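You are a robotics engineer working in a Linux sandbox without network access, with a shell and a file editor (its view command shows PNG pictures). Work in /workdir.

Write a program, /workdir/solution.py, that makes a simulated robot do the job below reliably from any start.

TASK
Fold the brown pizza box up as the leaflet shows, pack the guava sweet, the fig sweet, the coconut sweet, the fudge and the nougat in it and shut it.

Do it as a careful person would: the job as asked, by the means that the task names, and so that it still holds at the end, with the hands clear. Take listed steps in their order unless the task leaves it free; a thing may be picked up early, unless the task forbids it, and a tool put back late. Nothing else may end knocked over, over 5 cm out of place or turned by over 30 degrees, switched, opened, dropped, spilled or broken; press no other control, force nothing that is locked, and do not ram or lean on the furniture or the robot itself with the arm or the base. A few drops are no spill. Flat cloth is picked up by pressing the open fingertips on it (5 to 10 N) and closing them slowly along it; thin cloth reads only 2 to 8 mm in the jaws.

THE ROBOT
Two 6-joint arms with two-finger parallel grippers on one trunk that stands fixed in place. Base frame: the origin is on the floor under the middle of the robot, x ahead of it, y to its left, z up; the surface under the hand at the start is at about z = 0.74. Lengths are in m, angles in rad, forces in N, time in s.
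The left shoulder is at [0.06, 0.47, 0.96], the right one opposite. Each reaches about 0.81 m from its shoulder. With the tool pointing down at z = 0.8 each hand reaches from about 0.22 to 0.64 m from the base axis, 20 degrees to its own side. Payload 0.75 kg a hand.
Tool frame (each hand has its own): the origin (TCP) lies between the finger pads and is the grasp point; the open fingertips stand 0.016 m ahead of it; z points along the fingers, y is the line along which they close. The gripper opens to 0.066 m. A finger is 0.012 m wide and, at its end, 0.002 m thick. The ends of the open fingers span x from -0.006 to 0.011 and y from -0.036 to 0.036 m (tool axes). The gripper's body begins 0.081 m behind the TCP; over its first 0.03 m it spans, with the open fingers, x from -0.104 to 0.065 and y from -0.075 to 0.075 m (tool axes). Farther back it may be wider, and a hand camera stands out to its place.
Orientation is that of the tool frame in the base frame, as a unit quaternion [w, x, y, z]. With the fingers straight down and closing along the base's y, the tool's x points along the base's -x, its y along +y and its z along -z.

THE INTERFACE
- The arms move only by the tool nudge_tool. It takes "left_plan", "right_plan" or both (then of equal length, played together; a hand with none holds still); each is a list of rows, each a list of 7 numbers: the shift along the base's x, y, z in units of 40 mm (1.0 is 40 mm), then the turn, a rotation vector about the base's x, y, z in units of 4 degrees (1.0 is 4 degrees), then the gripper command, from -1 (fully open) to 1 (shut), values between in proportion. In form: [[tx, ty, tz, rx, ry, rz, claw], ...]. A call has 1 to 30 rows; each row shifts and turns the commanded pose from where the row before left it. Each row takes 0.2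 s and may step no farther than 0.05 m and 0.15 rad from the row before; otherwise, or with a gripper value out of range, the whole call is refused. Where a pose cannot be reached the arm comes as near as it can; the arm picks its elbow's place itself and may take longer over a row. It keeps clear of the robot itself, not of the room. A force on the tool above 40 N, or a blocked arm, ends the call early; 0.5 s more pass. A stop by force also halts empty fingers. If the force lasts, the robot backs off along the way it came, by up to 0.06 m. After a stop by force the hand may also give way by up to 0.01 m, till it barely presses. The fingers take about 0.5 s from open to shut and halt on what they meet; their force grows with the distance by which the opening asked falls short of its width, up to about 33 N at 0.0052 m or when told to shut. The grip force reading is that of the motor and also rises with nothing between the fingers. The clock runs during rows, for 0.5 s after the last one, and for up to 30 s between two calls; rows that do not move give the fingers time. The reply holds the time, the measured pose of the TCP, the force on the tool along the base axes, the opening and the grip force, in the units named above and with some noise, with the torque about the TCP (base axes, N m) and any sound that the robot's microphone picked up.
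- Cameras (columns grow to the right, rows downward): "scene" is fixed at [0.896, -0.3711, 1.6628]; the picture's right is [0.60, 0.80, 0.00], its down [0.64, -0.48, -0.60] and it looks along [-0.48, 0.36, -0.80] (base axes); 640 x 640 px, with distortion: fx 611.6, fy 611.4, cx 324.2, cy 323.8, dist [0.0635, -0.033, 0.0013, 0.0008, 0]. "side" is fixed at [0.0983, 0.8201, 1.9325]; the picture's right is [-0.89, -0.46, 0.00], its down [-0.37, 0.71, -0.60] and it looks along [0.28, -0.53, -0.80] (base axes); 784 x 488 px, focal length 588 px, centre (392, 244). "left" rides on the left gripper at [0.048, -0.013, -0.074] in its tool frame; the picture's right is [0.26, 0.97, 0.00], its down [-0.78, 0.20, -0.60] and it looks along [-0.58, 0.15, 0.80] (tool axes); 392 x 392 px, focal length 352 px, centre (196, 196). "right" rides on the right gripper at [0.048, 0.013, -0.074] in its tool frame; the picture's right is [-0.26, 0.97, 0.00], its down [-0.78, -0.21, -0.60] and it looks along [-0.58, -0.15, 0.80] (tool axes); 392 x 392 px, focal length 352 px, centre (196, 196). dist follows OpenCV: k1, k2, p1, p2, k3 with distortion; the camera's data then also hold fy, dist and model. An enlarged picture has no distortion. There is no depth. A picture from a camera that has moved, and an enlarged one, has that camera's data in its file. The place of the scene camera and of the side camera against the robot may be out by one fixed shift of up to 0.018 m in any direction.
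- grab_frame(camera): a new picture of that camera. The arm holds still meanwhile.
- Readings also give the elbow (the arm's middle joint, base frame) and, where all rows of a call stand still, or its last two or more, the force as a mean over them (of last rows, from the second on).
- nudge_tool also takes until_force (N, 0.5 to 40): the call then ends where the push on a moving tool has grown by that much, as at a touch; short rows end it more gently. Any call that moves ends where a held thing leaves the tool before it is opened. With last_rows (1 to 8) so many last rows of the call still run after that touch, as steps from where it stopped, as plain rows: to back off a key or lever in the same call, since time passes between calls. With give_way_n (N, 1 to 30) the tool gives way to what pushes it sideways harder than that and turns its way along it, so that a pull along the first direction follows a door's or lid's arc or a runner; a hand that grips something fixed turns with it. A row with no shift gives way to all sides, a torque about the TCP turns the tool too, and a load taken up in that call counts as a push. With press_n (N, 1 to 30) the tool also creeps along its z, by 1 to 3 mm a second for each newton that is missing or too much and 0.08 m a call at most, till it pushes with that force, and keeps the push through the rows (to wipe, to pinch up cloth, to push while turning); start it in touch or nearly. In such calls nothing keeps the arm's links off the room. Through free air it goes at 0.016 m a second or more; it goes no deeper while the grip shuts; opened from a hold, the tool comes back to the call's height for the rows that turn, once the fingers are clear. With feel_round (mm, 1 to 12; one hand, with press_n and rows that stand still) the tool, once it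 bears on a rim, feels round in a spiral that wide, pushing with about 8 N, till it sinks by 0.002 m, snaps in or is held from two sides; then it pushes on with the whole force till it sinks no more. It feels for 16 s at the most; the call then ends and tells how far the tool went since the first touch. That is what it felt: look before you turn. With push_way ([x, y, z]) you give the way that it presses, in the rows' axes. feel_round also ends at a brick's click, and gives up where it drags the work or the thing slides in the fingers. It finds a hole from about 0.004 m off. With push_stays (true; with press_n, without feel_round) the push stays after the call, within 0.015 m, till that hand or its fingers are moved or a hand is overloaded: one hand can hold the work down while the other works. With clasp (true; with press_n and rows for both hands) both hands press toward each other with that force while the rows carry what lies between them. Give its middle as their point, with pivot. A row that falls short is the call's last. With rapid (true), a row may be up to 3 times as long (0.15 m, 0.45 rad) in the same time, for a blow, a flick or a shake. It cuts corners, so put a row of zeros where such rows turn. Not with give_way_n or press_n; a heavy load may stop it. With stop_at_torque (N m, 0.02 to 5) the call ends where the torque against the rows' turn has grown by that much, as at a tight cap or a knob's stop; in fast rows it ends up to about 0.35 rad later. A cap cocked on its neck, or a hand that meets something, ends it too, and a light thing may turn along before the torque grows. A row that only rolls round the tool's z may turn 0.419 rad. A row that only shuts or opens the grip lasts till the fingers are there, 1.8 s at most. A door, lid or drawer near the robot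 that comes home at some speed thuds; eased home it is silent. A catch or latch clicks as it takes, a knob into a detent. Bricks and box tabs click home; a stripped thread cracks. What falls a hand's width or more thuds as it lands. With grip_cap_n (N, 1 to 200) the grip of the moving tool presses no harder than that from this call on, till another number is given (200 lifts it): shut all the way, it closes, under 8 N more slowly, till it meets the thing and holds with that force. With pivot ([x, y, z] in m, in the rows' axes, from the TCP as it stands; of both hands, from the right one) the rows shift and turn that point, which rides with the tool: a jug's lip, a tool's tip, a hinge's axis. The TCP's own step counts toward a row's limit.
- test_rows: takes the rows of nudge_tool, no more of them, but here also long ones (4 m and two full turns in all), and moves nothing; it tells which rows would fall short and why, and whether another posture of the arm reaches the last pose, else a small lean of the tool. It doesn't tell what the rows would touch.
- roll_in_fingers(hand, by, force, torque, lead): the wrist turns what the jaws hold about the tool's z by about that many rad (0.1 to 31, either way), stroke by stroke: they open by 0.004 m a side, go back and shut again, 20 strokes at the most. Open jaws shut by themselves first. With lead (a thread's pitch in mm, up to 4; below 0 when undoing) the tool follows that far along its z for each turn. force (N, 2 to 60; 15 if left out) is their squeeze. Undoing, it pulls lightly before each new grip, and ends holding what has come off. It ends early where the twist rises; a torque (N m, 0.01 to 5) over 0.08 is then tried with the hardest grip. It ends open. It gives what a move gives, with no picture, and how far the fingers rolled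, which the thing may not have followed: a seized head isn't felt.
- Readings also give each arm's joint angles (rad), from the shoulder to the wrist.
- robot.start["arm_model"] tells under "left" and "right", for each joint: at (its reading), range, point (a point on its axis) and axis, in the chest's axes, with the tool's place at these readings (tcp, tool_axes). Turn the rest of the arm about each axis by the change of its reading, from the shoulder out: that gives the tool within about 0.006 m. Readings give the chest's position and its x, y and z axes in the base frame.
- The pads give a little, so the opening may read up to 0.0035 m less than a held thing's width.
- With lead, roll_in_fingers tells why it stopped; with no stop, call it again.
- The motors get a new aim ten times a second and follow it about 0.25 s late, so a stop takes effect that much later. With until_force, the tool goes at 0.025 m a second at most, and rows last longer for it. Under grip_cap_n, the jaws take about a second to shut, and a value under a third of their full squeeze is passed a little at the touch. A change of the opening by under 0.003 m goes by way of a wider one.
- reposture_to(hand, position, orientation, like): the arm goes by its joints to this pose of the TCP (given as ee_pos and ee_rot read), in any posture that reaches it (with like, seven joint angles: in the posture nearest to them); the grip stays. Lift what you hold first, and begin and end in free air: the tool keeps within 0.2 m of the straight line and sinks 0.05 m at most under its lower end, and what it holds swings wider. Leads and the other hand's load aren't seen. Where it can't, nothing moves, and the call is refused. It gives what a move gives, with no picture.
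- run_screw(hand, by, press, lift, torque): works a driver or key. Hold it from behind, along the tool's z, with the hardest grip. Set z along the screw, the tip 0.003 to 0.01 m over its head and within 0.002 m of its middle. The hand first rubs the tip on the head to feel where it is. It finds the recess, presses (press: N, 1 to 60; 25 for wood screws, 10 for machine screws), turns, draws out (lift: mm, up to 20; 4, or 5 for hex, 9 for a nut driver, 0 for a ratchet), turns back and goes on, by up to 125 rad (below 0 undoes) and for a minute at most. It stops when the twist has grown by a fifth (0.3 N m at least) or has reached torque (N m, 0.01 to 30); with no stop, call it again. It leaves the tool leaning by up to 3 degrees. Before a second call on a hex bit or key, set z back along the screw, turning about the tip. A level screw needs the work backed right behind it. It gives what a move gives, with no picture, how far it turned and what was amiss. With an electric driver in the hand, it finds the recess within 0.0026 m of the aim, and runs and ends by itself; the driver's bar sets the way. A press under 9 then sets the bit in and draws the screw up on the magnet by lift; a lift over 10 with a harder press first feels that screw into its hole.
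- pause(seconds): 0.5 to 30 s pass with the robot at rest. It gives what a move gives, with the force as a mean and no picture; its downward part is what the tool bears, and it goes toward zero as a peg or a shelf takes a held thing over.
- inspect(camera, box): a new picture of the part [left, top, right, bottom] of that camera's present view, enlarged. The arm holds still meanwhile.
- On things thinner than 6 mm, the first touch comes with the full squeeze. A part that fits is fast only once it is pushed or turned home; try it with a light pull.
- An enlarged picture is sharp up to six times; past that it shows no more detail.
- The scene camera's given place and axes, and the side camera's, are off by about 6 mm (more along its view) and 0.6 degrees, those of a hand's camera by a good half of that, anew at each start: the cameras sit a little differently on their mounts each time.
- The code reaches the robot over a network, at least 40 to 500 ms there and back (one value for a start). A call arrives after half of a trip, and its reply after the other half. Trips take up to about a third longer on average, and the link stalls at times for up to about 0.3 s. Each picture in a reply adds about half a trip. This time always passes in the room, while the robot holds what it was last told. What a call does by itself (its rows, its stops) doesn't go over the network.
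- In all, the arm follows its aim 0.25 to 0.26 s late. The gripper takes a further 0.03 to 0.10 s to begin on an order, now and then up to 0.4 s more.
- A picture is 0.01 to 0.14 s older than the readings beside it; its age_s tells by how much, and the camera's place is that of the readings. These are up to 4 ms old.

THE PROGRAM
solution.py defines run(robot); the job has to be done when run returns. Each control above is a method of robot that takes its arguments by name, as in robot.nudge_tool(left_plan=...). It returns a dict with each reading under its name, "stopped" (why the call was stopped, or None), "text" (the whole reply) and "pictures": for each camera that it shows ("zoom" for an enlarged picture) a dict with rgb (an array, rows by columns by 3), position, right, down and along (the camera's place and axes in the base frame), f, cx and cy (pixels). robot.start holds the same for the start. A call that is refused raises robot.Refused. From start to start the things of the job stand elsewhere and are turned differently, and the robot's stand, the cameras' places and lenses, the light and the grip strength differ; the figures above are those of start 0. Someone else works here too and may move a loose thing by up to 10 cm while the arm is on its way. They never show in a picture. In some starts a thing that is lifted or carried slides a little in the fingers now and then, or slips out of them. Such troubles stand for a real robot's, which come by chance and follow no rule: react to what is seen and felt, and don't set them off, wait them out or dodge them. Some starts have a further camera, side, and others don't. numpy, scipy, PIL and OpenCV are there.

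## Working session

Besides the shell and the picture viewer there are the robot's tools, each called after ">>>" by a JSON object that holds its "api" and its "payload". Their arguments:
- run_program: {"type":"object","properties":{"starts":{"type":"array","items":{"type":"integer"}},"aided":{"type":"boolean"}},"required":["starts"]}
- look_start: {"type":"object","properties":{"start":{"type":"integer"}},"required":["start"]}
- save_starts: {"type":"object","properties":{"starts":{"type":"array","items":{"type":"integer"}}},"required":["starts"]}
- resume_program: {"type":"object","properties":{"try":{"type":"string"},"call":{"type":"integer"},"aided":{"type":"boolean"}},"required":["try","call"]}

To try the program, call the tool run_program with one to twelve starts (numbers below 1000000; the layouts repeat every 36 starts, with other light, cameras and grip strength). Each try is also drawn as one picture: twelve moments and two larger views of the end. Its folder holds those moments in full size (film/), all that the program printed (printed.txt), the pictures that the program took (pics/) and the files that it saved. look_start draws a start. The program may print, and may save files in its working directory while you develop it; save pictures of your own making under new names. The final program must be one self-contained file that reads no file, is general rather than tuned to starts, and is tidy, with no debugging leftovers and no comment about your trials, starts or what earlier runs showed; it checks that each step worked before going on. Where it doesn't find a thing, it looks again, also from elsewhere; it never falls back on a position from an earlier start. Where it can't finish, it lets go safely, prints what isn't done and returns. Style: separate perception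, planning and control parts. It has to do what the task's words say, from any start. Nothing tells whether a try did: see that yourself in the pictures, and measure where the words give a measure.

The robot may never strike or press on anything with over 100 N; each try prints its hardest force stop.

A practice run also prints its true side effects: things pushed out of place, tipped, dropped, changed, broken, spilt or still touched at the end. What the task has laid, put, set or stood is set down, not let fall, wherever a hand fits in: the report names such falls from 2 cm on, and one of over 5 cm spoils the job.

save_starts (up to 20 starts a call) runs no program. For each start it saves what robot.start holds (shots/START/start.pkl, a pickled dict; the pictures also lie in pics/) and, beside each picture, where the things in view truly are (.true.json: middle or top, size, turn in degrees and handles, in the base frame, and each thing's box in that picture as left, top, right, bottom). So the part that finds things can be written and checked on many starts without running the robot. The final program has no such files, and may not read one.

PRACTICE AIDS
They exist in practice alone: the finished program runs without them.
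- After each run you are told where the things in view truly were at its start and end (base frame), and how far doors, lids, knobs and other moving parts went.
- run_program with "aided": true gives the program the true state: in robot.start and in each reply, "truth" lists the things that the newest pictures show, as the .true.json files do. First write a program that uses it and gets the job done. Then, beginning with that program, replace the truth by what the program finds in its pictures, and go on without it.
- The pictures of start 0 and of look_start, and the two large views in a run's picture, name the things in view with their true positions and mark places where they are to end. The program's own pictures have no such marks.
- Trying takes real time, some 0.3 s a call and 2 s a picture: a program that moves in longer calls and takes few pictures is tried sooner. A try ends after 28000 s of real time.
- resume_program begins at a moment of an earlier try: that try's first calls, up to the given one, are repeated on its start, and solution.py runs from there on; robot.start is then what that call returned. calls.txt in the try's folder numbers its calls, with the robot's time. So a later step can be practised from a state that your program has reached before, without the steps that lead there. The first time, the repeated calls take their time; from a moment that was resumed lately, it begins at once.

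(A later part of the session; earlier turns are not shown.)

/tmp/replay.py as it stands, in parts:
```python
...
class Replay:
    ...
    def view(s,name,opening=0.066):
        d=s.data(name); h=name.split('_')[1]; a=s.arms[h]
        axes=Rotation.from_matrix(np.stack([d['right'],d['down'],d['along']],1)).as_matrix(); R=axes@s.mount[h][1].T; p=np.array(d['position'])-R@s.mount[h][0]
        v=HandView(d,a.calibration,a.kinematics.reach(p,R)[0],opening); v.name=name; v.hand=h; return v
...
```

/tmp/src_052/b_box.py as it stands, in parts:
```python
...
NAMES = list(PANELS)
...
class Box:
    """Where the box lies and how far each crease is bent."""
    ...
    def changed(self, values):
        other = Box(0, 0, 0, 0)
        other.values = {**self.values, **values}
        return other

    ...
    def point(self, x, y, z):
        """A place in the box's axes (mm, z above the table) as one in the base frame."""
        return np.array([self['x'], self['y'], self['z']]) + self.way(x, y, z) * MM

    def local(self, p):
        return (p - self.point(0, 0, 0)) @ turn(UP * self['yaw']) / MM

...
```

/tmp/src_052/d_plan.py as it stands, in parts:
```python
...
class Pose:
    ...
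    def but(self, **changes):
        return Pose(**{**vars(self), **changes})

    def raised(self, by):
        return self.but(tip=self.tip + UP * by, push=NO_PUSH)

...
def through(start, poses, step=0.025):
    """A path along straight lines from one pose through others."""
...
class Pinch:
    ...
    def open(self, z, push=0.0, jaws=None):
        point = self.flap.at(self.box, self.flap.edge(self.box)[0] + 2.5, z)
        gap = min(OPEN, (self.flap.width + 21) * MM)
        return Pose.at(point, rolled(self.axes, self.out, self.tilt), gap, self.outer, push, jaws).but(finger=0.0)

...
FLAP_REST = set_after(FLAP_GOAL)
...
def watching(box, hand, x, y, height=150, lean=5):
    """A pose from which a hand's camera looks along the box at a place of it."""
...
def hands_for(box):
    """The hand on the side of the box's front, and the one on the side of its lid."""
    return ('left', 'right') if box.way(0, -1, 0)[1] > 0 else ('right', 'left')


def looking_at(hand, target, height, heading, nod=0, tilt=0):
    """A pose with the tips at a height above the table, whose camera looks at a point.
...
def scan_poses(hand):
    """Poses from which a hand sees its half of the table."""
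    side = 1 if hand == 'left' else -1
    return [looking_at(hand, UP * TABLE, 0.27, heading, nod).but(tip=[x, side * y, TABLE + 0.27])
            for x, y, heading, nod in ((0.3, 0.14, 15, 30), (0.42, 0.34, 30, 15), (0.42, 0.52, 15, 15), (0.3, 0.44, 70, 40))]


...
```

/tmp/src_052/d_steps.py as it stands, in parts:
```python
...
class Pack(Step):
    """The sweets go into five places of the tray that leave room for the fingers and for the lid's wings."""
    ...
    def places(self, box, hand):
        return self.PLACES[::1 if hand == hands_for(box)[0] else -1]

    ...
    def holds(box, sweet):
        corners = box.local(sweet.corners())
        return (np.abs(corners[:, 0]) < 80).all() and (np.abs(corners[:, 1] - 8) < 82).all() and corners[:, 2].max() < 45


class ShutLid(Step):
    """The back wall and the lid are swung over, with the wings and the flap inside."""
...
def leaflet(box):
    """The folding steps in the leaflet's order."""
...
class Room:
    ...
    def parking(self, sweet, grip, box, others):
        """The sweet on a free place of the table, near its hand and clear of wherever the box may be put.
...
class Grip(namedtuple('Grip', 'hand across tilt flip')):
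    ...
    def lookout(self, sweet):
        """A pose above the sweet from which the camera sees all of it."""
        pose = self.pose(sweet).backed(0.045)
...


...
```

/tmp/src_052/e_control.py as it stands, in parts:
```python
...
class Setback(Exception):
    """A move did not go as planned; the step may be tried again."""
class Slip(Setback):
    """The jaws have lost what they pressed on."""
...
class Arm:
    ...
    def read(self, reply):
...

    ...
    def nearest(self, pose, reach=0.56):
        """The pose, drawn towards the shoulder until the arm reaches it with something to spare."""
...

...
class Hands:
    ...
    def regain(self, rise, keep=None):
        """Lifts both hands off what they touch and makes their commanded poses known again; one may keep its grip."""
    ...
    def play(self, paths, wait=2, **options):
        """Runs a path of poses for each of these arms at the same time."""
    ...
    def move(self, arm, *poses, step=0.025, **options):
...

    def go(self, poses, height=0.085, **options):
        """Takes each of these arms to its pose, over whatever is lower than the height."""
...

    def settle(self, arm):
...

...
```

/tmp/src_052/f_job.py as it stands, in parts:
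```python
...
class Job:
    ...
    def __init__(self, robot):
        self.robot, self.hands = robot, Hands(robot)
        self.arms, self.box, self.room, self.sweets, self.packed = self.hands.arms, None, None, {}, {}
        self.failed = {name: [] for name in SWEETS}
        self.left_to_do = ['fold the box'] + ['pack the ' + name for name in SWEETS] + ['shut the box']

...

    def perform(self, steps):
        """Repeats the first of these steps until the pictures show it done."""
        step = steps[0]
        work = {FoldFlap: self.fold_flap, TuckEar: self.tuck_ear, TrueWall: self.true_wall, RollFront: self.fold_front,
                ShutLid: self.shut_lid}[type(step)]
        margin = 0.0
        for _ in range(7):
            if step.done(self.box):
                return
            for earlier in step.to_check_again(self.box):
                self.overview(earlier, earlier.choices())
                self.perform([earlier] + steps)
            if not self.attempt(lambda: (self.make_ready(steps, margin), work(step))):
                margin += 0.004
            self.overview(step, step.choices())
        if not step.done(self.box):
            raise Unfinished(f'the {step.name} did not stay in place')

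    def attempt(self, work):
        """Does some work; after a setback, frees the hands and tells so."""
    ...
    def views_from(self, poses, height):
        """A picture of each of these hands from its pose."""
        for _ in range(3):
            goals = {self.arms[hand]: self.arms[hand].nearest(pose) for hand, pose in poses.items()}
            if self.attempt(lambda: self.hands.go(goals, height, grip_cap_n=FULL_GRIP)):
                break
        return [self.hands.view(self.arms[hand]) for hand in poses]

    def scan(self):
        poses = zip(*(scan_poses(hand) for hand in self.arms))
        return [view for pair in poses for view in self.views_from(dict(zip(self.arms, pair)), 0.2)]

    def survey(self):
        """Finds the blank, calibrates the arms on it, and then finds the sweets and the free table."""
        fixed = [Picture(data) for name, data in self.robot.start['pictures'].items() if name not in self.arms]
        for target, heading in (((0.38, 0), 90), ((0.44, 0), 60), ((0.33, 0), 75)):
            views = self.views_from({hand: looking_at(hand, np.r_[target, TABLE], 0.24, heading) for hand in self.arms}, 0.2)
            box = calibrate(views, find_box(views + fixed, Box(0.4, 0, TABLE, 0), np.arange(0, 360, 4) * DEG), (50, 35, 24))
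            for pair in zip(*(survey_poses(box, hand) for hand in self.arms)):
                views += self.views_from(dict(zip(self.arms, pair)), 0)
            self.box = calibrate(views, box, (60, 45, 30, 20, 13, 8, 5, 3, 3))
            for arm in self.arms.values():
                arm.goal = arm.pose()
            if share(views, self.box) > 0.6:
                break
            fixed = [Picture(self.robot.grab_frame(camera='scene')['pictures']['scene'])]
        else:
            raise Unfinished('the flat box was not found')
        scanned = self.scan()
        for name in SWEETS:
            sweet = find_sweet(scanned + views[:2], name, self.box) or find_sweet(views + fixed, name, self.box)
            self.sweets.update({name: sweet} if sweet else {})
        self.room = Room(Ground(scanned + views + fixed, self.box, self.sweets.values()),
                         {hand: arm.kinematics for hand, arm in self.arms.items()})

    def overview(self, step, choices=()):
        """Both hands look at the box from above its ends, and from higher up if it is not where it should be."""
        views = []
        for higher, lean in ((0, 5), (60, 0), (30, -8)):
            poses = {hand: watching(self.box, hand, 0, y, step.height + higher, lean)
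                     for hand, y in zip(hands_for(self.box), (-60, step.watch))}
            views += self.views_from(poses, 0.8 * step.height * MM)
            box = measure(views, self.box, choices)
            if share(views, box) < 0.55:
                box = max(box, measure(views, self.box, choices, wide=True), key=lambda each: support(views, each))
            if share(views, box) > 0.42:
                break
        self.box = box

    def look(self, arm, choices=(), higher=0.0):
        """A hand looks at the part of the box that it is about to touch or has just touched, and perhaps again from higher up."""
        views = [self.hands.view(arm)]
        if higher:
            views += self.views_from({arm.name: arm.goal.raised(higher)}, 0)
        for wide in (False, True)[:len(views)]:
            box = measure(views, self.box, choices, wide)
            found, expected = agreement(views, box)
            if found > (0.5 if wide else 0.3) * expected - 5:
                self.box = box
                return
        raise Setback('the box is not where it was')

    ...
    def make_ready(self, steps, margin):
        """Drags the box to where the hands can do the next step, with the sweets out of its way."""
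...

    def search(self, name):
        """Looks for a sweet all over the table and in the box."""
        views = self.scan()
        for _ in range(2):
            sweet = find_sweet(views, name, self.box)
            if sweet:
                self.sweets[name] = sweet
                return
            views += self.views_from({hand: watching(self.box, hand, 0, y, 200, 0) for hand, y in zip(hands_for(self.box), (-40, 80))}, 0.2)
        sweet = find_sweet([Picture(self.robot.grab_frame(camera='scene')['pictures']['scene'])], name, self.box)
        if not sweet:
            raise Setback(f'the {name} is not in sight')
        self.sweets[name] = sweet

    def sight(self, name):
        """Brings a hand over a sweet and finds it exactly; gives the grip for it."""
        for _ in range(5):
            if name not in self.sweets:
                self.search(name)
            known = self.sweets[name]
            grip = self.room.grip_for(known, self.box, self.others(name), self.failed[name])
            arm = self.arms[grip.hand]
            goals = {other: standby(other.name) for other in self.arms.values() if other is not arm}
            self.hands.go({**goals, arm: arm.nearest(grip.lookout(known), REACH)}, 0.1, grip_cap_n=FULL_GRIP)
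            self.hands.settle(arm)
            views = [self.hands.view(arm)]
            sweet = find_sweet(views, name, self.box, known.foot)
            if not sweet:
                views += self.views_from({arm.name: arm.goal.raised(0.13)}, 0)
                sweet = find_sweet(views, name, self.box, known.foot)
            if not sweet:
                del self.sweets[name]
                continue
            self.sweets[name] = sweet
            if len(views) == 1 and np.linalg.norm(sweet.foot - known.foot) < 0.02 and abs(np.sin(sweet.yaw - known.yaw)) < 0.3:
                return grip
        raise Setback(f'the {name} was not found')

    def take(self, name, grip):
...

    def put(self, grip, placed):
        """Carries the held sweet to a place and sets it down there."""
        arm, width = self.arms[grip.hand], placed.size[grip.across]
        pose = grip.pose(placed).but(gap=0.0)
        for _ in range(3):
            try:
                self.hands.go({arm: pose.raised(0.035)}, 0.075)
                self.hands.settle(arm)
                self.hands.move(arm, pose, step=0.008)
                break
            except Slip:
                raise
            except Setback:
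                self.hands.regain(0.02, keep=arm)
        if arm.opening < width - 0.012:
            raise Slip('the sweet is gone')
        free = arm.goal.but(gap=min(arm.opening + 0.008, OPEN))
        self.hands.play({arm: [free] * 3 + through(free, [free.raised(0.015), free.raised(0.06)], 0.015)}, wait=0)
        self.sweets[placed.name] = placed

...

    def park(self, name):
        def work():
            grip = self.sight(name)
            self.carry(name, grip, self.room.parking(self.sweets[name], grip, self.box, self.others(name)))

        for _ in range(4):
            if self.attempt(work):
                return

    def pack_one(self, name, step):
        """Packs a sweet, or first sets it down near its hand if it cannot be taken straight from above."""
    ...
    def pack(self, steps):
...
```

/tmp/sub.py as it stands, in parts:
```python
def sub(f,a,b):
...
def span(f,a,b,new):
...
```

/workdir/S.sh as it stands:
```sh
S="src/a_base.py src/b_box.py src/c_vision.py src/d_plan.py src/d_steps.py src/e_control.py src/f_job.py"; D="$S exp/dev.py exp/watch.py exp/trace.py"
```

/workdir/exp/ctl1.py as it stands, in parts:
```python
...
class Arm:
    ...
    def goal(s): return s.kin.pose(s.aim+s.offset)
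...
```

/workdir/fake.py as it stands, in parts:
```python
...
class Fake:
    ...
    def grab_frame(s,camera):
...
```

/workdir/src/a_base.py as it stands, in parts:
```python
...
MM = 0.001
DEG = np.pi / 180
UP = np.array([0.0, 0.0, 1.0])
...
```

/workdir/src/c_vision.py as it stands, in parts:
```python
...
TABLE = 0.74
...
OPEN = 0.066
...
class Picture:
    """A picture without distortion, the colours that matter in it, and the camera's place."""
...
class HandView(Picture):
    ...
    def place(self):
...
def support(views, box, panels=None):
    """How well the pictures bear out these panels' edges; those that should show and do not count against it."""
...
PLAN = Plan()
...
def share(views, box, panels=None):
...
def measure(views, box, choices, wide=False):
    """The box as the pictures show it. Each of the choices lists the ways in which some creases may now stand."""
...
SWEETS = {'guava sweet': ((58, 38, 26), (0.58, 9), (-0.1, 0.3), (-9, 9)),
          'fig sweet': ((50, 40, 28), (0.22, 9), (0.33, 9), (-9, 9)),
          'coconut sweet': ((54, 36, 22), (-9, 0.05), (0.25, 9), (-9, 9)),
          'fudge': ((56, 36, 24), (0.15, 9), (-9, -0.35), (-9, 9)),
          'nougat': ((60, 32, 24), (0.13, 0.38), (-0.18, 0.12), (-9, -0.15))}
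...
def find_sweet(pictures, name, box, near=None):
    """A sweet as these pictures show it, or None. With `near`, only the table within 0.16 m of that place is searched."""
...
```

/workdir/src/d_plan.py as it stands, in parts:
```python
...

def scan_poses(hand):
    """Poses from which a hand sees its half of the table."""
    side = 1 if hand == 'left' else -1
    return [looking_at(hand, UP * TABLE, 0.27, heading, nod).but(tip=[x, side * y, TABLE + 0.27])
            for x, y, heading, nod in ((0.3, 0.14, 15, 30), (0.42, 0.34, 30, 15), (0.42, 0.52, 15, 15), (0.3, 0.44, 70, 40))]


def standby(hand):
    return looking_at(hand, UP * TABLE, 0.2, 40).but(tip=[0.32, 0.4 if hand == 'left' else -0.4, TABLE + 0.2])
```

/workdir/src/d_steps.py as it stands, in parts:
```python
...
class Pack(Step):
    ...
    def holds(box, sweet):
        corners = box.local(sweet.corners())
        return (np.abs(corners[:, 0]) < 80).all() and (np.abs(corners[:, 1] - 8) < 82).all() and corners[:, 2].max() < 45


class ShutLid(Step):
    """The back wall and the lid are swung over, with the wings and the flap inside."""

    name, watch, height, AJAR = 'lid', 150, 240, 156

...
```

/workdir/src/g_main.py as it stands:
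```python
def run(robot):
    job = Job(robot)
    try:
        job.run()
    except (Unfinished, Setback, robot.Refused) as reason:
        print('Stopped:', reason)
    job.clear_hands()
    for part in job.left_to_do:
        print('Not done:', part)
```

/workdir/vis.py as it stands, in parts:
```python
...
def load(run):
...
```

View /workdir/v/a.png

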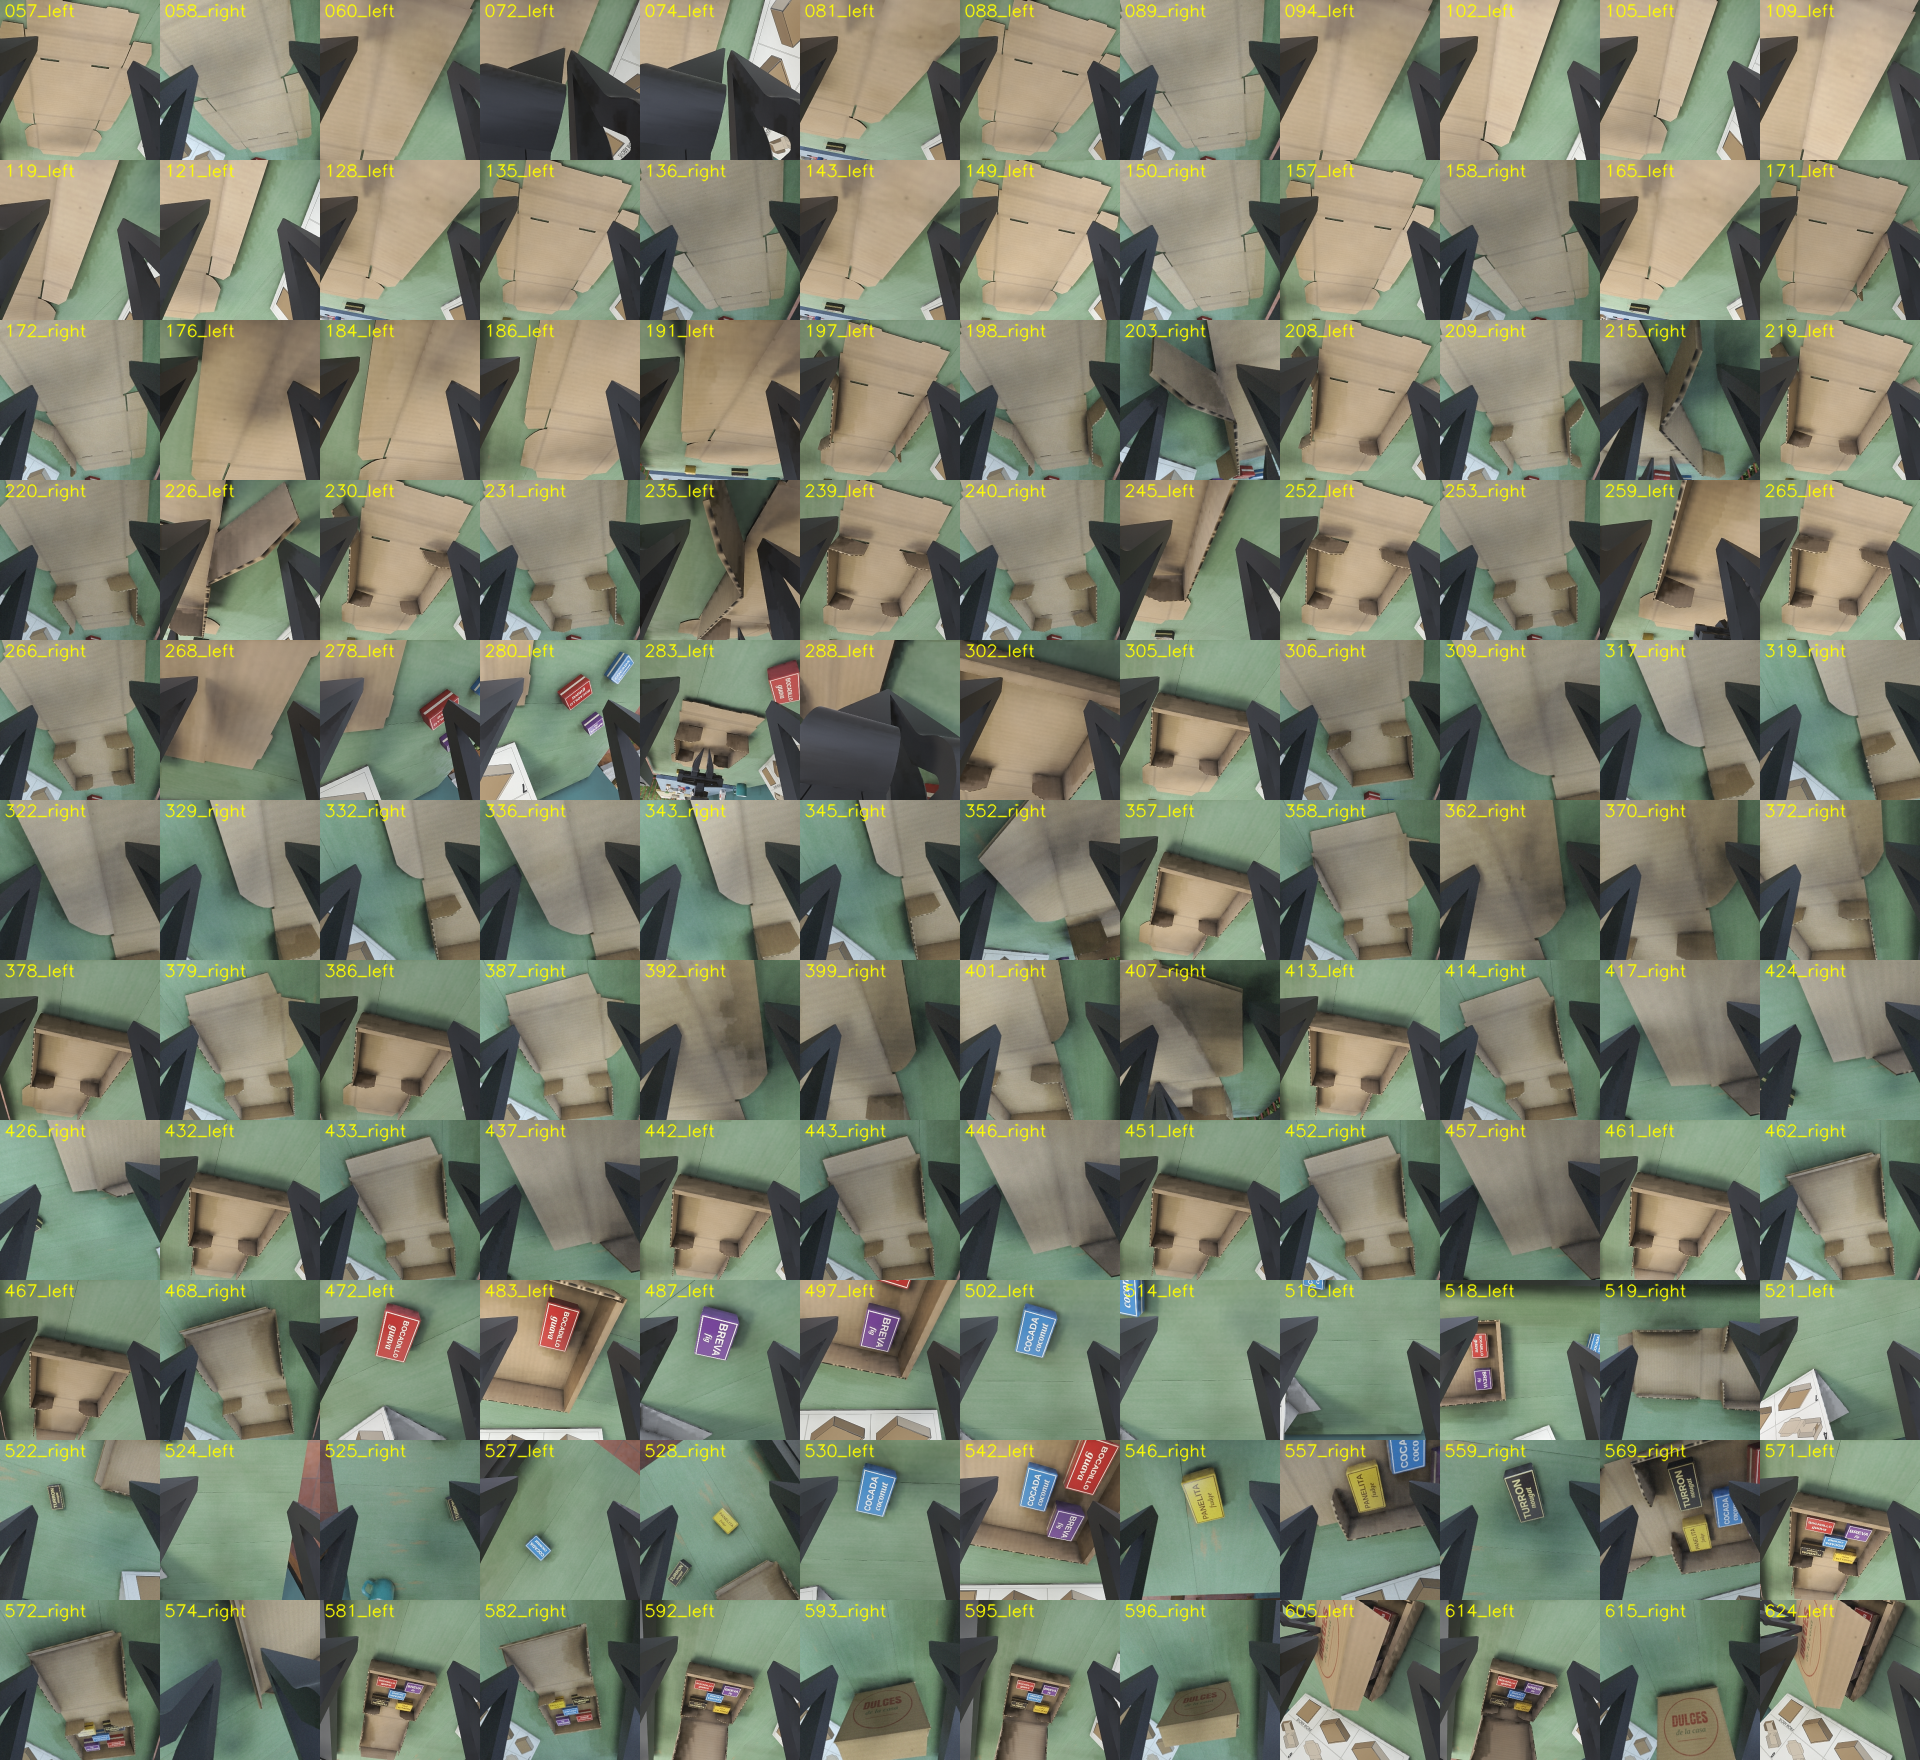

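```bash
cd /workdir; cat /tmp/sub.py; cat exp/e21.py; cat exp/dev.py | head -120; cat exp/watch.py; cat allfake.sh lg.sh
```

```text
def sub(f,a,b):
    f='/workdir/src/'+f+'.py'; s=open(f).read(); assert s.count(a)==1,(f,a,s.count(a)); open(f,'w').write(s.replace(a,b))
def span(f,a,b,new):
    f='/workdir/src/'+f+'.py'; s=open(f).read(); i=s.index(a); k=s.index(b,i) if b else len(s); open(f,'w').write(s[:i]+new+s[k:])
@guarded
def main(robot):
    global JOB
    JOB=Job(robot)
    try: JOB.run()
    except (Unfinished,Setback) as e: log('STOPPED',repr(e))
    JOB.clear_hands(); log('END',stamp(),JOB.left_to_do)


import pickle, copy, re
SEEN=set()
FAKE=False
LOG=open('log.txt','w')
def log(*a):
    print(*a,file=LOG); LOG.flush()
np.set_printoptions(precision=1,suppress=True,linewidth=200)
def freeze(o,memo):
    if id(o) in memo: return memo[id(o)]
    if isinstance(o,Spy): return ('SPY',)
    if isinstance(o,np.ndarray) and o.size>50000: return o
    if type(o).__module__==Spy.__module__ and hasattr(o,'__dict__'):
        r=memo[id(o)]={'CLASS':type(o).__name__}; r.update({k:freeze(v,memo) for k,v in vars(o).items()}); return r
    if isinstance(o,dict): return {k:freeze(v,memo) for k,v in o.items()}
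    if isinstance(o,(list,tuple)): return type(o)(freeze(v,memo) for v in o)
    return copy.deepcopy(o)
def thaw(o,memo,spy):
    if id(o) in memo: return memo[id(o)]
    if isinstance(o,tuple) and len(o)==1 and isinstance(o[0],str) and o[0]=='SPY': return spy
    if isinstance(o,dict) and 'CLASS' in o:
        c=globals()[o['CLASS']]; r=memo[id(o)]=c.__new__(c); r.__dict__.update({k:thaw(v,memo,spy) for k,v in o.items() if k!='CLASS'}); return r
    if isinstance(o,dict): return {k:thaw(v,memo,spy) for k,v in o.items()}
    if isinstance(o,(list,tuple)): return type(o)(thaw(v,memo,spy) for v in o)
    return o
class Spy:
    """counts calls, keeps truth and pictures"""
    def __init__(s,robot):
        s.robot=robot; s.start=robot.start; s.Refused=robot.Refused; s.n=0; s.truth={}; s.fresh={}; s.states={}; s.shots=[]; s.r=robot.start; s.note(robot.start)
        s.cams={k:{a:b for a,b in v.items() if a!='rgb'} for k,v in robot.start.get('pictures',{}).items()}
    def note(s,r):
        for t in r.get('truth',[]): s.truth[t['name'].replace('brown pizza ','').replace('box ','')]=t
    def __getattr__(s,name):
        def call(**kw):
            r=getattr(s.robot,name)(**kw); s.n+=1; s.note(r)
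            if 'left_ee_pos' in r: s.r=r
            for l in r['text'].split('\n'):
                if l.strip() and not l.startswith(('time:','left_','right_','chest ','left joints','right joints')) and name!='test_rows':
                    key=re.sub(r'[-\d.]+','',l)[:60]
                    if not FAKE and any(w in l for w in('sound','click','thud','hear','fell','reach')) or (key not in SEEN and not any(w in l for w in('taken','times; it','stopped in','stops so'))): log('  TEXT #%d'%s.n,l[:200])
                    SEEN.add(key)
            if r.get('stopped'): log('  STOP #%d'%s.n,r['stopped'][11:85])
            if r.get('pictures'): s.shots.append(dict(n=s.n,reply={k:v for k,v in s.r.items() if k not in('pictures','truth','text')},pics={k:dict(v,rgb=cv2.imencode('.png',v['rgb'])[1]) for k,v in r['pictures'].items()},truth=dict(s.truth)))
            return r
        return call
    def tell(s,tag=''):
        b=s.truth.get('box',{'centre':[0,0,0]}); r=s.r
        log(tag,'#%d'%s.n,'t%.0f'%r['time'],np.array(b.get('centre'))*1000,b.get('yaw'),b.get('tilt') or '',{k:v['now'] for k,v in s.truth.items() if abs(v.get('now',0))>1.5},
            'F',*[np.array(r[h+'_ft_force']) for h in('left','right')],'gap %.1f %.1f'%(r['left_finger_gap']*1000,r['right_finger_gap']*1000))
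    def zoom(s,X,half=0.13,cam='scene'):
        p=s.cams[cam]; d=np.array(X)-p['position']; z=d@p['along']
        u=p['cx']+p['f']*(d@p['right'])/z; v=p['cy']+p['f']*(d@p['down'])/z; h=p['f']*half/z
        s.inspect(camera=cam,box=[int(u-h),int(v-h),int(u+h),int(v+h)])
    def mark(s,tag,job):
        s.states[s.n]=dict(job=freeze(job,{}),truth=dict(s.truth),cams=s.cams); log('MARK',tag,s.n)
    def resume(s,run,n):
        st=pickle.load(open('/workdir/runs/%s/state.pkl'%run,'rb'))[n]; s.n=n; s.truth=st['truth']; s.cams=st['cams']; return thaw(st['job'],{},s)
    def save(s):
        pickle.dump(s.states,open('state.pkl','wb')); pickle.dump(s.shots,open('shots.pkl','wb'))
def run(robot):
    global SPY
    SPY=Spy(robot)
    try: main(SPY)
    finally: SPY.save()


def ang(name): return SPY.truth.get(name,{'now':0})['now']
def angs(*names): return '/'.join('%.0f'%ang(n) for n in names)
def short(n): return ''.join(w[0] for w in n.split()).upper() if ' ' in n else n
OFFSET=np.zeros(2)
def box_line(j):
    T=SPY.truth.get('box'); b=j.box
    if T is None or FAKE: return 'at %.0f,%.0f,%.0f'%(b['x']*1000,b['y']*1000,b['yaw']/DEG)
    e=(np.array([b['x'],b['y']])-T['centre'][:2]-OFFSET)*1000
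    return 'at %.0f,%.0f,%.0f err %.0f,%.0f,%.0f'%(b['x']*1000,b['y']*1000,b['yaw']/DEG,*e,(b['yaw']/DEG-T['yaw']+180)%360-180)
def hinges(j,names): return ' '.join('%s %.0f(%.0f)'%(short(n),j.box[n]/DEG,ang(n)) for n in names)
def wrap(cls,name,after):
    f=getattr(cls,name)
    def g(s,*a,**k):
        r=f(s,*a,**k); after(s,r,*a,**k); return r
    setattr(cls,name,g)
def stamp(): return '#%d t%.0f'%(SPY.n,SPY.r['time'])
def keep(j,tag,n):
    for sh in [x for x in SPY.shots if set(x['pics'])&{'left','right'}][-n:]: sh.update(box=j.box.values,prior=j.box.values,tag=tag,cal={k:a.calibration.values for k,a in j.arms.items()})
_view=Hands.view
def view(s,arm):
    v=_view(s,arm); global LAST; LAST=(LAST+[v])[-2:]
    if JOB.box is not None: keep(JOB,'view',1)
    return v
LAST=[]; Hands.view=view
def after_overview(j,r,step,choices=()):
    if SPY.r['time']>LIMIT: raise Unfinished('too long')
    if isinstance(step,ShutLid): lid_line(j,'seen')
    keep(j,'overview',2); log(' ov',stamp(),box_line(j),'sh%.2f'%share(LAST,j.box),hinges(j,dict.fromkeys(n for w in choices for n in w[0])))
def after_look(j,r,arm,choices=(),higher=0):
    keep(j,'look',2 if higher else 1)
    if choices: log('  look',hinges(j,dict.fromkeys(n for w in choices for n in w[0])))
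def sweet_line(s):
    T=SPY.truth.get(s.name); t='%s %.0f,%.0f,%.0f h%.0f'%(s.name[:3],*s.foot[:2]*1000,s.yaw/DEG%180,s.size[2]*1000)
    return t+(' err %.0f,%.0f,%.0f'%(*(s.foot[:2]-T['centre'][:2]-OFFSET)*1000,(s.yaw/DEG-T['yaw']+90)%180-90) if T and not FAKE else '')
def after_survey(j,r):
    global OFFSET
    log('SURVEY',stamp(),box_line(j))
    if 'box' in SPY.truth: OFFSET=np.array([j.box['x'],j.box['y']])-SPY.truth['box']['centre'][:2]
    log('  ',' | '.join(map(sweet_line,j.sweets.values()))); SPY.mark('survey',j)
wrap(Job,'overview',after_overview); wrap(Job,'look',after_look); wrap(Job,'survey',after_survey)
wrap(Job,'perform',lambda j,r,steps: (SPY.mark(type(steps[0]).__name__[:4]+' '+steps[0].name,j)))
wrap(Job,'pack',lambda j,r,steps: SPY.mark('packed',j))
wrap(Job,'drag',lambda j,r,goal,**k: log(' drag to',box_line(j)))
wrap(Job,'sight',lambda j,g,name: log(' sight',stamp(),sweet_line(j.sweets[name]),g.hand[0],g.across,g.tilt,'flip'*g.flip))
wrap(Job,'carry',lambda j,r,name,g,p: log(' put',sweet_line(j.sweets[name]),'unseen' if j.sweets[name] is p else 'off %.0f'%(np.linalg.norm(j.sweets[name].foot-p.foot)*1000)))
wrap(Job,'search',lambda j,r,name: log(' searched',sweet_line(j.sweets[name])))
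wrap(Job,'roll_front',lambda j,r,s: log(' rolled',angs(*FRONT)))
def attempt(s,work):
    try: work(); return True
    except Setback as e:
        import traceback; log(' SETBACK',stamp(),str(e)[:60],[f.name for f in traceback.extract_tb(e.__traceback__)][2:-2])
        if FAKE and not isinstance(e,Slip): SPY.bad=getattr(SPY,'__dict__').get('bad',0)+1
        s.hands.regain(0.04); return False
Job.attempt=attempt
def guarded(f):
    def main(robot):
        try: f(robot)
        except Exception as e:
            import traceback; log('CRASH',repr(e)[:200],[(f.name,f.lineno) for f in traceback.extract_tb(e.__traceback__)][-5:])
            if FAKE: raise
    return main
def resume(robot,run,n):
    global JOB,OFFSET
    JOB=j=robot.resume(run,n); j.arms=j.hands.arms; T=robot.truth.get('box')
    if T: OFFSET=np.array([j.box['x'],j.box['y']])-T['centre'][:2]
    return j
LIMIT=1450
def lid_line(j,tag):
    if FAKE: return
    SPY.zoom(j.box.point(0,20,50),0.2); T=SPY.truth
    log('  LID',tag,stamp(),angs('back wall','lid','lid flap','left lid wing','right lid wing'),'lid@',j.box.local(np.array(T['lid']['centre'])+np.r_[OFFSET,0]).round()[1:],box_line(j),'fl%.0f'%(j.box['lid flap']/DEG))
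for n in('swing_lid','tuck_flap','press_lid','lift_lid','hold_ajar'): wrap(Job,n,lambda j,r,s,n=n: lid_line(j,n[:5]))
_play=Hands.play
def play(s,paths,*a,**k):
    _play(s,paths,*a,**k)
    import sys; f=sys._getframe(1); names=(f.f_code.co_name,f.f_back.f_code.co_name)
    if not FAKE and 'tuck_flap' in names and names[0] not in('settle',): log('   tuck',SPY.n,angs('back wall','lid','lid flap'),'y%.0f'%(JOB.box.local(np.array(SPY.truth['box']['centre'])+np.r_[OFFSET,0])[1]),*[JOB.box.local(x.pose().tip).round()[1:] for x in paths])
Hands.play=play
def auto(robot,cands):
    cam=list(robot.start['pictures'])[0]; p=np.array(robot.start['pictures'][cam]['position'])
    for run,n in cands:
        for s in pickle.load(open('/workdir/runs/%s/shots.pkl'%run,'rb')):
            if s['n']==n and cam in s['pics'] and np.abs(np.array(s['pics'][cam]['position'])-p).max()<1e-3: log('RESUME',run,n); return run,resume(robot,run,n)
    if FAKE: return cands[0][0],resume(robot,*cands[0])
def tips(a):
    p=a.pose(); return [JOB.box.local(p.tip+p.axes[:,1]*f*p.gap/2).round(1) for f in(-1,1)]
TRACE={}
_send=Hands.send
def send(s,plans,**k):
    import traceback
    names=[f.name for f in traceback.extract_stack()]; hit=[n for n in TRACE if n in names and 'settle' not in names and 'go' not in names and 'hold' not in names]
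    try: _send(s,plans,**k)
    finally:
        if hit and not FAKE:
            T=SPY.truth['box']; d=JOB.box.local(np.array(T['centre'])+np.r_[OFFSET,0])[:2].round(1)
            for a in list(plans)[-1:]: log('   ',SPY.n,angs(*TRACE[hit[0]]),'d',d,'g%.1f'%(a.opening*1000),'f%.0f'%a.grip,*tips(a),'F',(a.force@turn(UP*JOB.box['yaw'])).round())
Hands.send=send
_tuck_path=tuck_path
def tuck_path(box,hand):
    log('   ajar',box_line(JOB),hinges(JOB,('back wall','lid','lid flap')),'sh%.2f'%share(LAST[-1:],box)); keep(JOB,'ajar',1); return _tuck_path(box,hand)
_rolling=Pinch.rolling
def rolling(s,gap,last,push):
    if not FAKE: log('   roll F%.0f push %.0f'%(max(np.linalg.norm(a.force) for a in JOB.arms.values()),push))
    return _rolling(s,gap,last,push)
Pinch.rolling=rolling
#!/bin/bash
# dry-runs layouts with the leaflet where it truly is
cd /workdir; export OMP_NUM_THREADS=1 OPENBLAS_NUM_THREADS=1
for k in "$@"; do echo $k; done | xargs -P $(nproc) -I{} sh -c 'V=1 python3 fake.py {} > /tmp/f{}.txt 2>&1'
#!/bin/bash
d=$(ls -d /workdir/runs/${1}* | tail -1)
sed -e "s/'//g; s/left /L/g; s/right /R/g; s/front /f/g; s/back /b/g; s/  */ /g" $d/log.txt | cut -c1-${2:-200}
```

```bash
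cd /workdir; python3 - <<'EOF'
exec(open('/tmp/sub.py').read())
sub('c_vision',"    for _ in range(3):\n        cell = np.unravel_index(evidence.argmax(), PLAN.SHAPE)","    for _ in range(9 if near is None else 3):\n        cell = np.unravel_index(evidence.argmax(), PLAN.SHAPE)")
span('d_plan',"def scan_poses(hand):","def standby",'''def scan_poses(hand, aside):
    """Poses from which a hand sees its half of the table, this far outwards from the usual ones."""
    side = 1 if hand == 'left' else -1
    return [looking_at(hand, UP * TABLE, 0.27, heading, nod).but(tip=[x, side * (y + aside), TABLE + 0.27])
            for x, y, heading, nod in ((0.3, 0.14, 15, 30), (0.42, 0.34, 30, 15), (0.42, 0.52, 15, 15), (0.3, 0.44, 70, 40))]


def sentry(box, hand):
    """A pose from which a hand sees the tray while the other one is over it."""
    return watching(box, hand, 0, 0 if hand == hands_for(box)[0] else 40, 220, 13)


''')
span('f_job',"        self.left_to_do = ['fold","    def perform",'''        self.folded = self.shut = False

    def run(self):
        self.survey()
        steps = leaflet(self.box) + [Pack(), ShutLid(self.box)]
        for index in range(len(steps) - 2):
            self.perform(steps[index:])
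        self.folded = True
        self.pack(steps[-2:])
        self.perform(steps[-1:])
        self.shut = True

    def left_to_do(self):
        parts = {'fold the box': self.folded, 'click the tabs of the front wall home': 'click' in self.hands.heard,
                 **{'pack the ' + name: name in self.packed for name in SWEETS}, 'shut the box': self.shut}
        return [part for part, done in parts.items() if not done]

''')
sub('g_main',"job.left_to_do:","job.left_to_do():")
sub('f_job','''    def scan(self):
        poses = zip(*(scan_poses(hand) for hand in self.arms))''','''    def scan(self, aside=0.0):
        poses = zip(*(scan_poses(hand, aside) for hand in self.arms))''')
sub('f_job','''            self.sweets.update({name: sweet} if sweet else {})
''','''            if sweet:
                self.sweets[name] = sweet
            else:
                self.attempt(lambda: self.search(name))
''')
span('f_job',"    def overview(self","    def look(self",'''    def measured(self, views, choices=()):
        """The box as these pictures show it, searched for more widely if they do not bear out its last place."""
        box = measure(views, self.box, choices)
        if share(views, box) < 0.55:
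            box = max(box, measure(views, self.box, choices, wide=True), key=lambda each: support(views, each))
        return box

    def overview(self, step, choices=()):
        """Both hands look at the box from above its ends, and from higher up if it is not where it should be."""
        views = []
        for higher, lean in ((0, 5), (60, 0), (30, -8)):
            poses = {hand: watching(self.box, hand, 0, y, step.height + higher, lean)
                     for hand, y in zip(hands_for(self.box), (-60, step.watch))}
            views += self.views_from(poses, 0.8 * step.height * MM)
            box = self.measured(views, choices)
            if share(views, box) > 0.42:
                break
        self.box = box
        return views

''')
span('f_job',"    def search(self","    def sight(self",'''    def search(self, name):
        """Looks for a sweet all over the table and in the box, from ever more places."""
        views = []
        for aside, height in ((0.07, 200), (0.0, 260)):
            views += self.scan(aside)
            over_box = self.views_from({hand: watching(self.box, hand, 0, y, height, 0) for hand, y in zip(hands_for(self.box), (-40, 80))}, 0.2)
            sweet = find_sweet(views, name, self.box) or find_sweet(over_box, name, self.box)
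            if sweet:
                break
        sweet = sweet or find_sweet([Picture(self.robot.grab_frame(camera='scene')['pictures']['scene'])], name, self.box)
        if not sweet:
            raise Setback(f'the {name} is not in sight')
        self.sweets[name] = sweet

''')
span('f_job',"    def put(self","    def park(self",'''    def follow_box(self, grip, placed):
        """While a sweet waits over its place in the tray, the free hand sees whether the box has moved; gives the place anew."""
        arm, free = sorted(self.arms.values(), key=lambda each: each.name != grip.hand)
        self.hands.go({arm: grip.pose(placed).but(gap=0.0).raised(0.07), free: free.nearest(sentry(self.box, free.name))}, 0.075)
        views = [self.hands.view(free)]
        box = self.measured(views)
        moved = placed.moved(box.point(*self.box.local(placed.foot)), placed.yaw + box['yaw'] - self.box['yaw'])
        if np.linalg.norm(moved.foot - placed.foot) < 0.008 or share(views, box) < max(0.42, share(views, self.box) + 0.1):
            return placed
        self.box = box
        return moved

    def put(self, grip, target):
        """Carries the held sweet to a place and sets it down there, or else back where it came from."""
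        arm = self.arms[grip.hand]
        for placed in [target] * 3 + [self.sweets[target.name]]:
            try:
                if Pack.holds(self.box, placed):
                    placed = target = self.follow_box(grip, placed)
                pose = grip.pose(placed).but(gap=0.0)
                self.hands.go({arm: pose.raised(0.035)}, 0.075)
                self.hands.settle(arm)
                self.hands.move(arm, pose, step=0.008)
                break
            except Slip:
                raise
            except Setback:
                self.hands.regain(0.02, keep=arm)
        if arm.opening < placed.size[grip.across] - 0.012:
            raise Slip('the sweet is gone')
        free = arm.goal.but(gap=min(arm.opening + 0.008, OPEN))
        self.hands.play({arm: [free] * 3 + through(free, [free.raised(0.015), free.raised(0.06)], 0.015)}, wait=0)
        self.sweets[placed.name] = placed

    def carry(self, name, grip, target):
        """Takes a sweet to a place, and notes where it is then seen to lie if that is elsewhere."""
        try:
            self.take(name, grip)
        except Short:
            self.failed[name].append(grip)
            raise
        self.failed[name], grip = [], grip._replace(flip=False)
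        try:
            self.put(grip, target)
        except Slip:
            self.sweets[name] = target.moved([*self.arms[grip.hand].pose().tip[:2], TABLE], target.yaw)
            raise
        placed = self.sweets[name]
        sweet = find_sweet(self.views_from({grip.hand: grip.lookout(placed).raised(0.02)}, 0), name, self.box, placed.foot)
        if sweet and np.linalg.norm(sweet.foot - placed.foot) > 0.012:
            self.sweets[name] = sweet

''')
EOF
sed -n '/def pack_one/,$p' src/f_job.py
```

```text
    def pack_one(self, name, step):
        """Packs a sweet, or first sets it down near its hand if it cannot be taken straight from above."""
        grip, others = self.sight(name), self.others(name)
        sweet = self.sweets[name]
        if grip.tilt or grip.across == 0:
            return self.carry(name, grip, self.room.parking(sweet, grip, self.box, others))
        place = next(each for each in step.places(self.box, grip.hand) if each not in self.packed.values())
        self.carry(name, grip, sweet.moved(self.box.point(*place, 3), self.box['yaw']))
        if Pack.holds(self.box, self.sweets[name]):
            self.packed[name] = place
            self.left_to_do.remove('pack the ' + name)

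    def pack(self, steps):
        self.attempt(lambda: self.make_ready(steps, 0.0))
        for name in SWEETS:
            for _ in range(7):
                if name not in self.packed:
                    self.attempt(lambda: self.pack_one(name, steps[0]))
        self.box = self.box.changed({'lid flap': FLAP_REST * DEG})
        self.overview(steps[0])

    def clear_hands(self):
        self.attempt(lambda: self.hands.go({arm: standby(hand) for hand, arm in self.arms.items()}, 0.15, grip_cap_n=FULL_GRIP))
```

```bash
cd /workdir; python3 - <<'EOF'
exec(open('/tmp/sub.py').read())
sub('f_job','''        for placed in [target] * 3 + [self.sweets[target.name]]:
            try:
                if Pack.holds(self.box, placed):
                    placed = target = self.follow_box(grip, placed)
''','''        for tries in range(4):
            placed = target if tries < 3 else self.sweets[target.name]
            try:
                if Pack.holds(self.box, placed):
                    placed = target = self.follow_box(grip, placed)
''')
span('f_job',"    def pack_one(self","    def clear_hands",'''    def pack_one(self, name, step):
        """Packs a sweet, or first sets it down near its hand if it cannot be taken straight from above."""
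        grip, others = self.sight(name), self.others(name)
        sweet, free = self.sweets[name], [each for each in step.places(self.box, grip.hand) if each not in self.packed.values()]
        if step.place_of(self.box, sweet) not in free:
            self.carry(name, grip, self.room.parking(sweet, grip, self.box, others) if grip.tilt or grip.across == 0
                       else sweet.moved(self.box.point(*free[0], 3), self.box['yaw']))
        place = step.place_of(self.box, self.sweets[name])
        if place in free:
            self.packed[name] = place

    def pack(self, steps):
        """Packs the sweets one by one, and again any that is then seen outside the tray."""
        step, self.box = steps[0], self.box.changed({'lid flap': FLAP_REST * DEG})
        for _ in range(3):
            self.attempt(lambda: self.make_ready(steps, 0.0))
            for name in SWEETS:
                for _ in range(5):
                    if name not in self.packed:
                        self.attempt(lambda: self.pack_one(name, step))
            views = self.overview(step)
            for name, place in list(self.packed.items()):
                placed = self.sweets[name].moved(self.box.point(*place, 3), self.box['yaw'])
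                self.sweets[name] = find_sweet(views, name, self.box, placed.foot) or placed
                if not step.holds(self.box, self.sweets[name]):
                    del self.packed[name]
            if len(self.packed) == len(SWEETS):
                return

''')
sub('d_steps','''corners[:, 2].max() < 45
''','''corners[:, 2].max() < 45

    def place_of(self, box, sweet):
        """The place of the tray in which a sweet lies, if any."""
        near = (place for place in self.PLACES if np.linalg.norm(box.local(sweet.foot)[:2] - place) < 20)
        return next(near, None) if self.holds(box, sweet) else None
''')
EOF
sed -i 's/JOB.left_to_do)/JOB.left_to_do())/' exp/e21.py
cat > /tmp/fin.py <<'EOF'
exec(open('/workdir/vis.py').read())
import sys
for run in sys.argv[1:]:
    L=load(run); st=pickle.load(open(f'/workdir/runs/{run}/state.pkl','rb'))
    n=[int(l.split()[-1]) for l in open(f'/workdir/runs/{run}/log.txt') if l.startswith('MARK packed')]
    if not n: continue
    o=[x for x in L if x['tag']=='overview' and x['n']<=n[0]][-1]; packed=st[n[0]]['job']['packed']; box=o['box']; t=time.time(); out=[]
    for name,place in packed.items():
        s=find_sweet(o['views'],name,box,box.point(*place,3))
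        out.append('%s %s'%(name[:3],s and ((box.local(s.foot)[:2]-place).round().tolist(),int(s.size[2]*1000),bool(Pack.holds(box,s)))))
    print(run,len(o['views']),out,round(time.time()-t,1))
EOF
python3 /tmp/fin.py $(cd runs; ls -d 040* 045* 03[5-9]* 04[1-4]* | while read d; do [ -f $d/state.pkl ] && grep -q "MARK packed" $d/log.txt && echo $d; done)
```

```text
039_start101 2 ['gua ([-6.0, 19.0], 26, True)', 'fig ([-3.0, 6.0], 28, True)', 'coc ([-4.0, -1.0], 22, True)', 'fud None', 'nou None'] 1.5
039_start84 2 ['gua ([-2.0, 18.0], 26, True)', 'fig ([2.0, 10.0], 28, True)', 'coc ([-1.0, -1.0], 22, True)', 'fud ([1.0, 1.0], 24, True)', 'nou None'] 1.9
039_start94 2 ['gua ([5.0, -5.0], 26, True)', 'fig ([2.0, -2.0], 28, True)', 'coc ([5.0, -2.0], 22, True)', 'fud None', 'nou ([4.0, -2.0], 24, True)'] 1.4
040_start39 2 ['gua ([-3.0, 16.0], 26, True)', 'fig ([3.0, 6.0], 28, True)', 'coc ([1.0, -2.0], 22, True)', 'fud ([3.0, 4.0], 24, True)', 'nou None'] 2.2
040_start57 2 ['gua ([-4.0, 15.0], 26, True)', 'fig ([0.0, 8.0], 28, True)', 'coc ([-2.0, -3.0], 22, True)', 'fud None', 'nou None'] 1.7
045_start43 2 ['gua ([-7.0, 12.0], 26, True)', 'fig ([-0.0, 8.0], 28, True)', 'coc ([-2.0, -3.0], 22, True)', 'fud None', 'nou None'] 2.1
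045_start52 2 ['gua ([-5.0, 16.0], 26, True)', 'fig ([-1.0, 9.0], 28, True)', 'coc ([-3.0, -1.0], 22, True)', 'fud None', 'nou None'] 1.6
045_start62 2 ['gua ([-3.0, 14.0], 38, True)', 'fig ([0.0, 4.0], 28, True)', 'coc ([1.0, -0.0], 22, True)', 'fud ([-3.0, 4.0], 24, True)', 'nou None'] 1.8
```

```bash
cd /workdir; cat > /tmp/fin.py <<'EOF'
exec(open('/workdir/vis.py').read())
import sys
for run in sys.argv[1:]:
    L=load(run); st=pickle.load(open(f'/workdir/runs/{run}/state.pkl','rb'))
    n=[int(l.split()[-1]) for l in open(f'/workdir/runs/{run}/log.txt') if l.startswith('MARK packed')]
    if not n: continue
    o=[x for x in L if x['tag']=='overview' and x['n']<=n[0]][-1]; packed=st[n[0]]['job']['packed']; box=o['box']; t=time.time(); out=[]
    for name,place in packed.items():
        ss=[find_sweet([v],name,box,box.point(*place,3)) for v in o['views']]
        out.append('%s %s'%(name[:3],'/'.join('-' if not s else '%.0f%s'%(np.linalg.norm(box.local(s.foot)[:2]-place),'' if Pack.holds(box,s) else 'OUT') for s in ss)))
    print(run,out,round(time.time()-t,1))
EOF
python3 /tmp/fin.py $(cd runs; ls -d 040* 045* 03[5-9]* 04[1-4]* | while read d; do [ -f $d/state.pkl ] && grep -q "MARK packed" $d/log.txt && echo $d; done)
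python3 - <<'EOF'
exec(open('/tmp/replay.py').read())
r=Replay('052_start133'); cal,bv=pickle.load(open('/tmp/cal133.pkl','rb'))
for h in cal: r.arms[h].calibration.values=cal[h]
box=Box(0.355,0.03,TABLE,np.pi).changed({n:90*DEG for n in NAMES[1:] if n not in('back wall','lid','lid flap')}).changed({'lid flap':58*DEG,'left lid wing':100*DEG,'right lid wing':100*DEG})
v=[r.view('457_left'),r.view('458_right')]; box=measure(v,box,(),True); print(box.point(0,0,0)*1000,box['yaw']/DEG,share(v,box))
v=[r.view('485_left'),r.view('486_right')]; b2=measure(v,box,(),True); print(b2.point(0,0,0)*1000,b2['yaw']/DEG,share(v,b2))
for w in ([v[0]],[v[1]],v):
    s=find_sweet(w,'nougat',b2,b2.point(41,52,3)); print(s and (b2.local(s.foot),Pack.holds(b2,s)))
    b=measure(w,box,(),True); print('  wide',b.point(0,0,0)*1000,b['yaw']/DEG,share(w,b),share(w,box))
r.box=Box(0,0,0,0).changed(bv); r.scanned=[r.view(n) for n in r.names[18:26]]; r.views=[r.view(n) for n in r.names[:2]]
for name in SWEETS:
    t=time.time(); s=find_sweet(r.scanned+r.views[:2],name,r.box); print(name,s and s.foot*1000,round(time.time()-t,1))
EOF
```

```text
039_start101 ['gua 21/7', 'fig 17/4', 'coc 4/-', 'fud 1/-', 'nou -/-'] 1.6
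039_start84 ['gua 20/2', 'fig 16/3', 'coc 1/12', 'fud 4/-', 'nou 6/-'] 1.8
039_start94 ['gua 6/-', 'fig 2/12', 'coc 5/12', 'fud 17/11OUT', 'nou 7/5'] 1.6
040_start39 ['gua 18/2', 'fig 17/6', 'coc 1/9', 'fud 8/-', 'nou -/-'] 1.7
040_start57 ['gua 17/4', 'fig 16/2', 'coc 3/12', 'fud 4/-', 'nou -/-'] 1.6
045_start43 ['gua 16/6', 'fig 13/2', 'coc 3/5', 'fud 4/-', 'nou -/-'] 1.9
045_start52 ['gua 19/6', 'fig 16/5', 'coc 3/6', 'fud 4/-', 'nou 4/-'] 1.8
045_start62 ['gua 20/2', 'fig 15/6', 'coc 2/12', 'fud 6/-', 'nou 228OUT/-'] 2.0
[357.8  27.7 740. ] 180.19153548007773 0.5964279473438554
[377.1 114.6 740. ] 183.89648930426176 0.5150916987551021
None
  wide [376.6 112.1 740. ] 183.49001181662518 0.5756971945110025 0.05125368736938011
(array([ 73. , 118.3,   0. ]), np.False_)
  wide [379.4 119.5 740. ] 183.42155033105192 0.5201795313148766 0.09461450348958958
None
  wide [377.1 114.6 740. ] 183.89648930426176 0.5150916987551021 0.07413030790278094
guava sweet [278.9 562.2 740. ] 0.5
fig sweet [474.6 470.5 740. ] 0.5
coconut sweet [237.9 456.7 740. ] 0.4
fudge [ 455.6 -256.7  740. ] 0.6
nougat [ 297.6 -287.   740. ] 2.4
```

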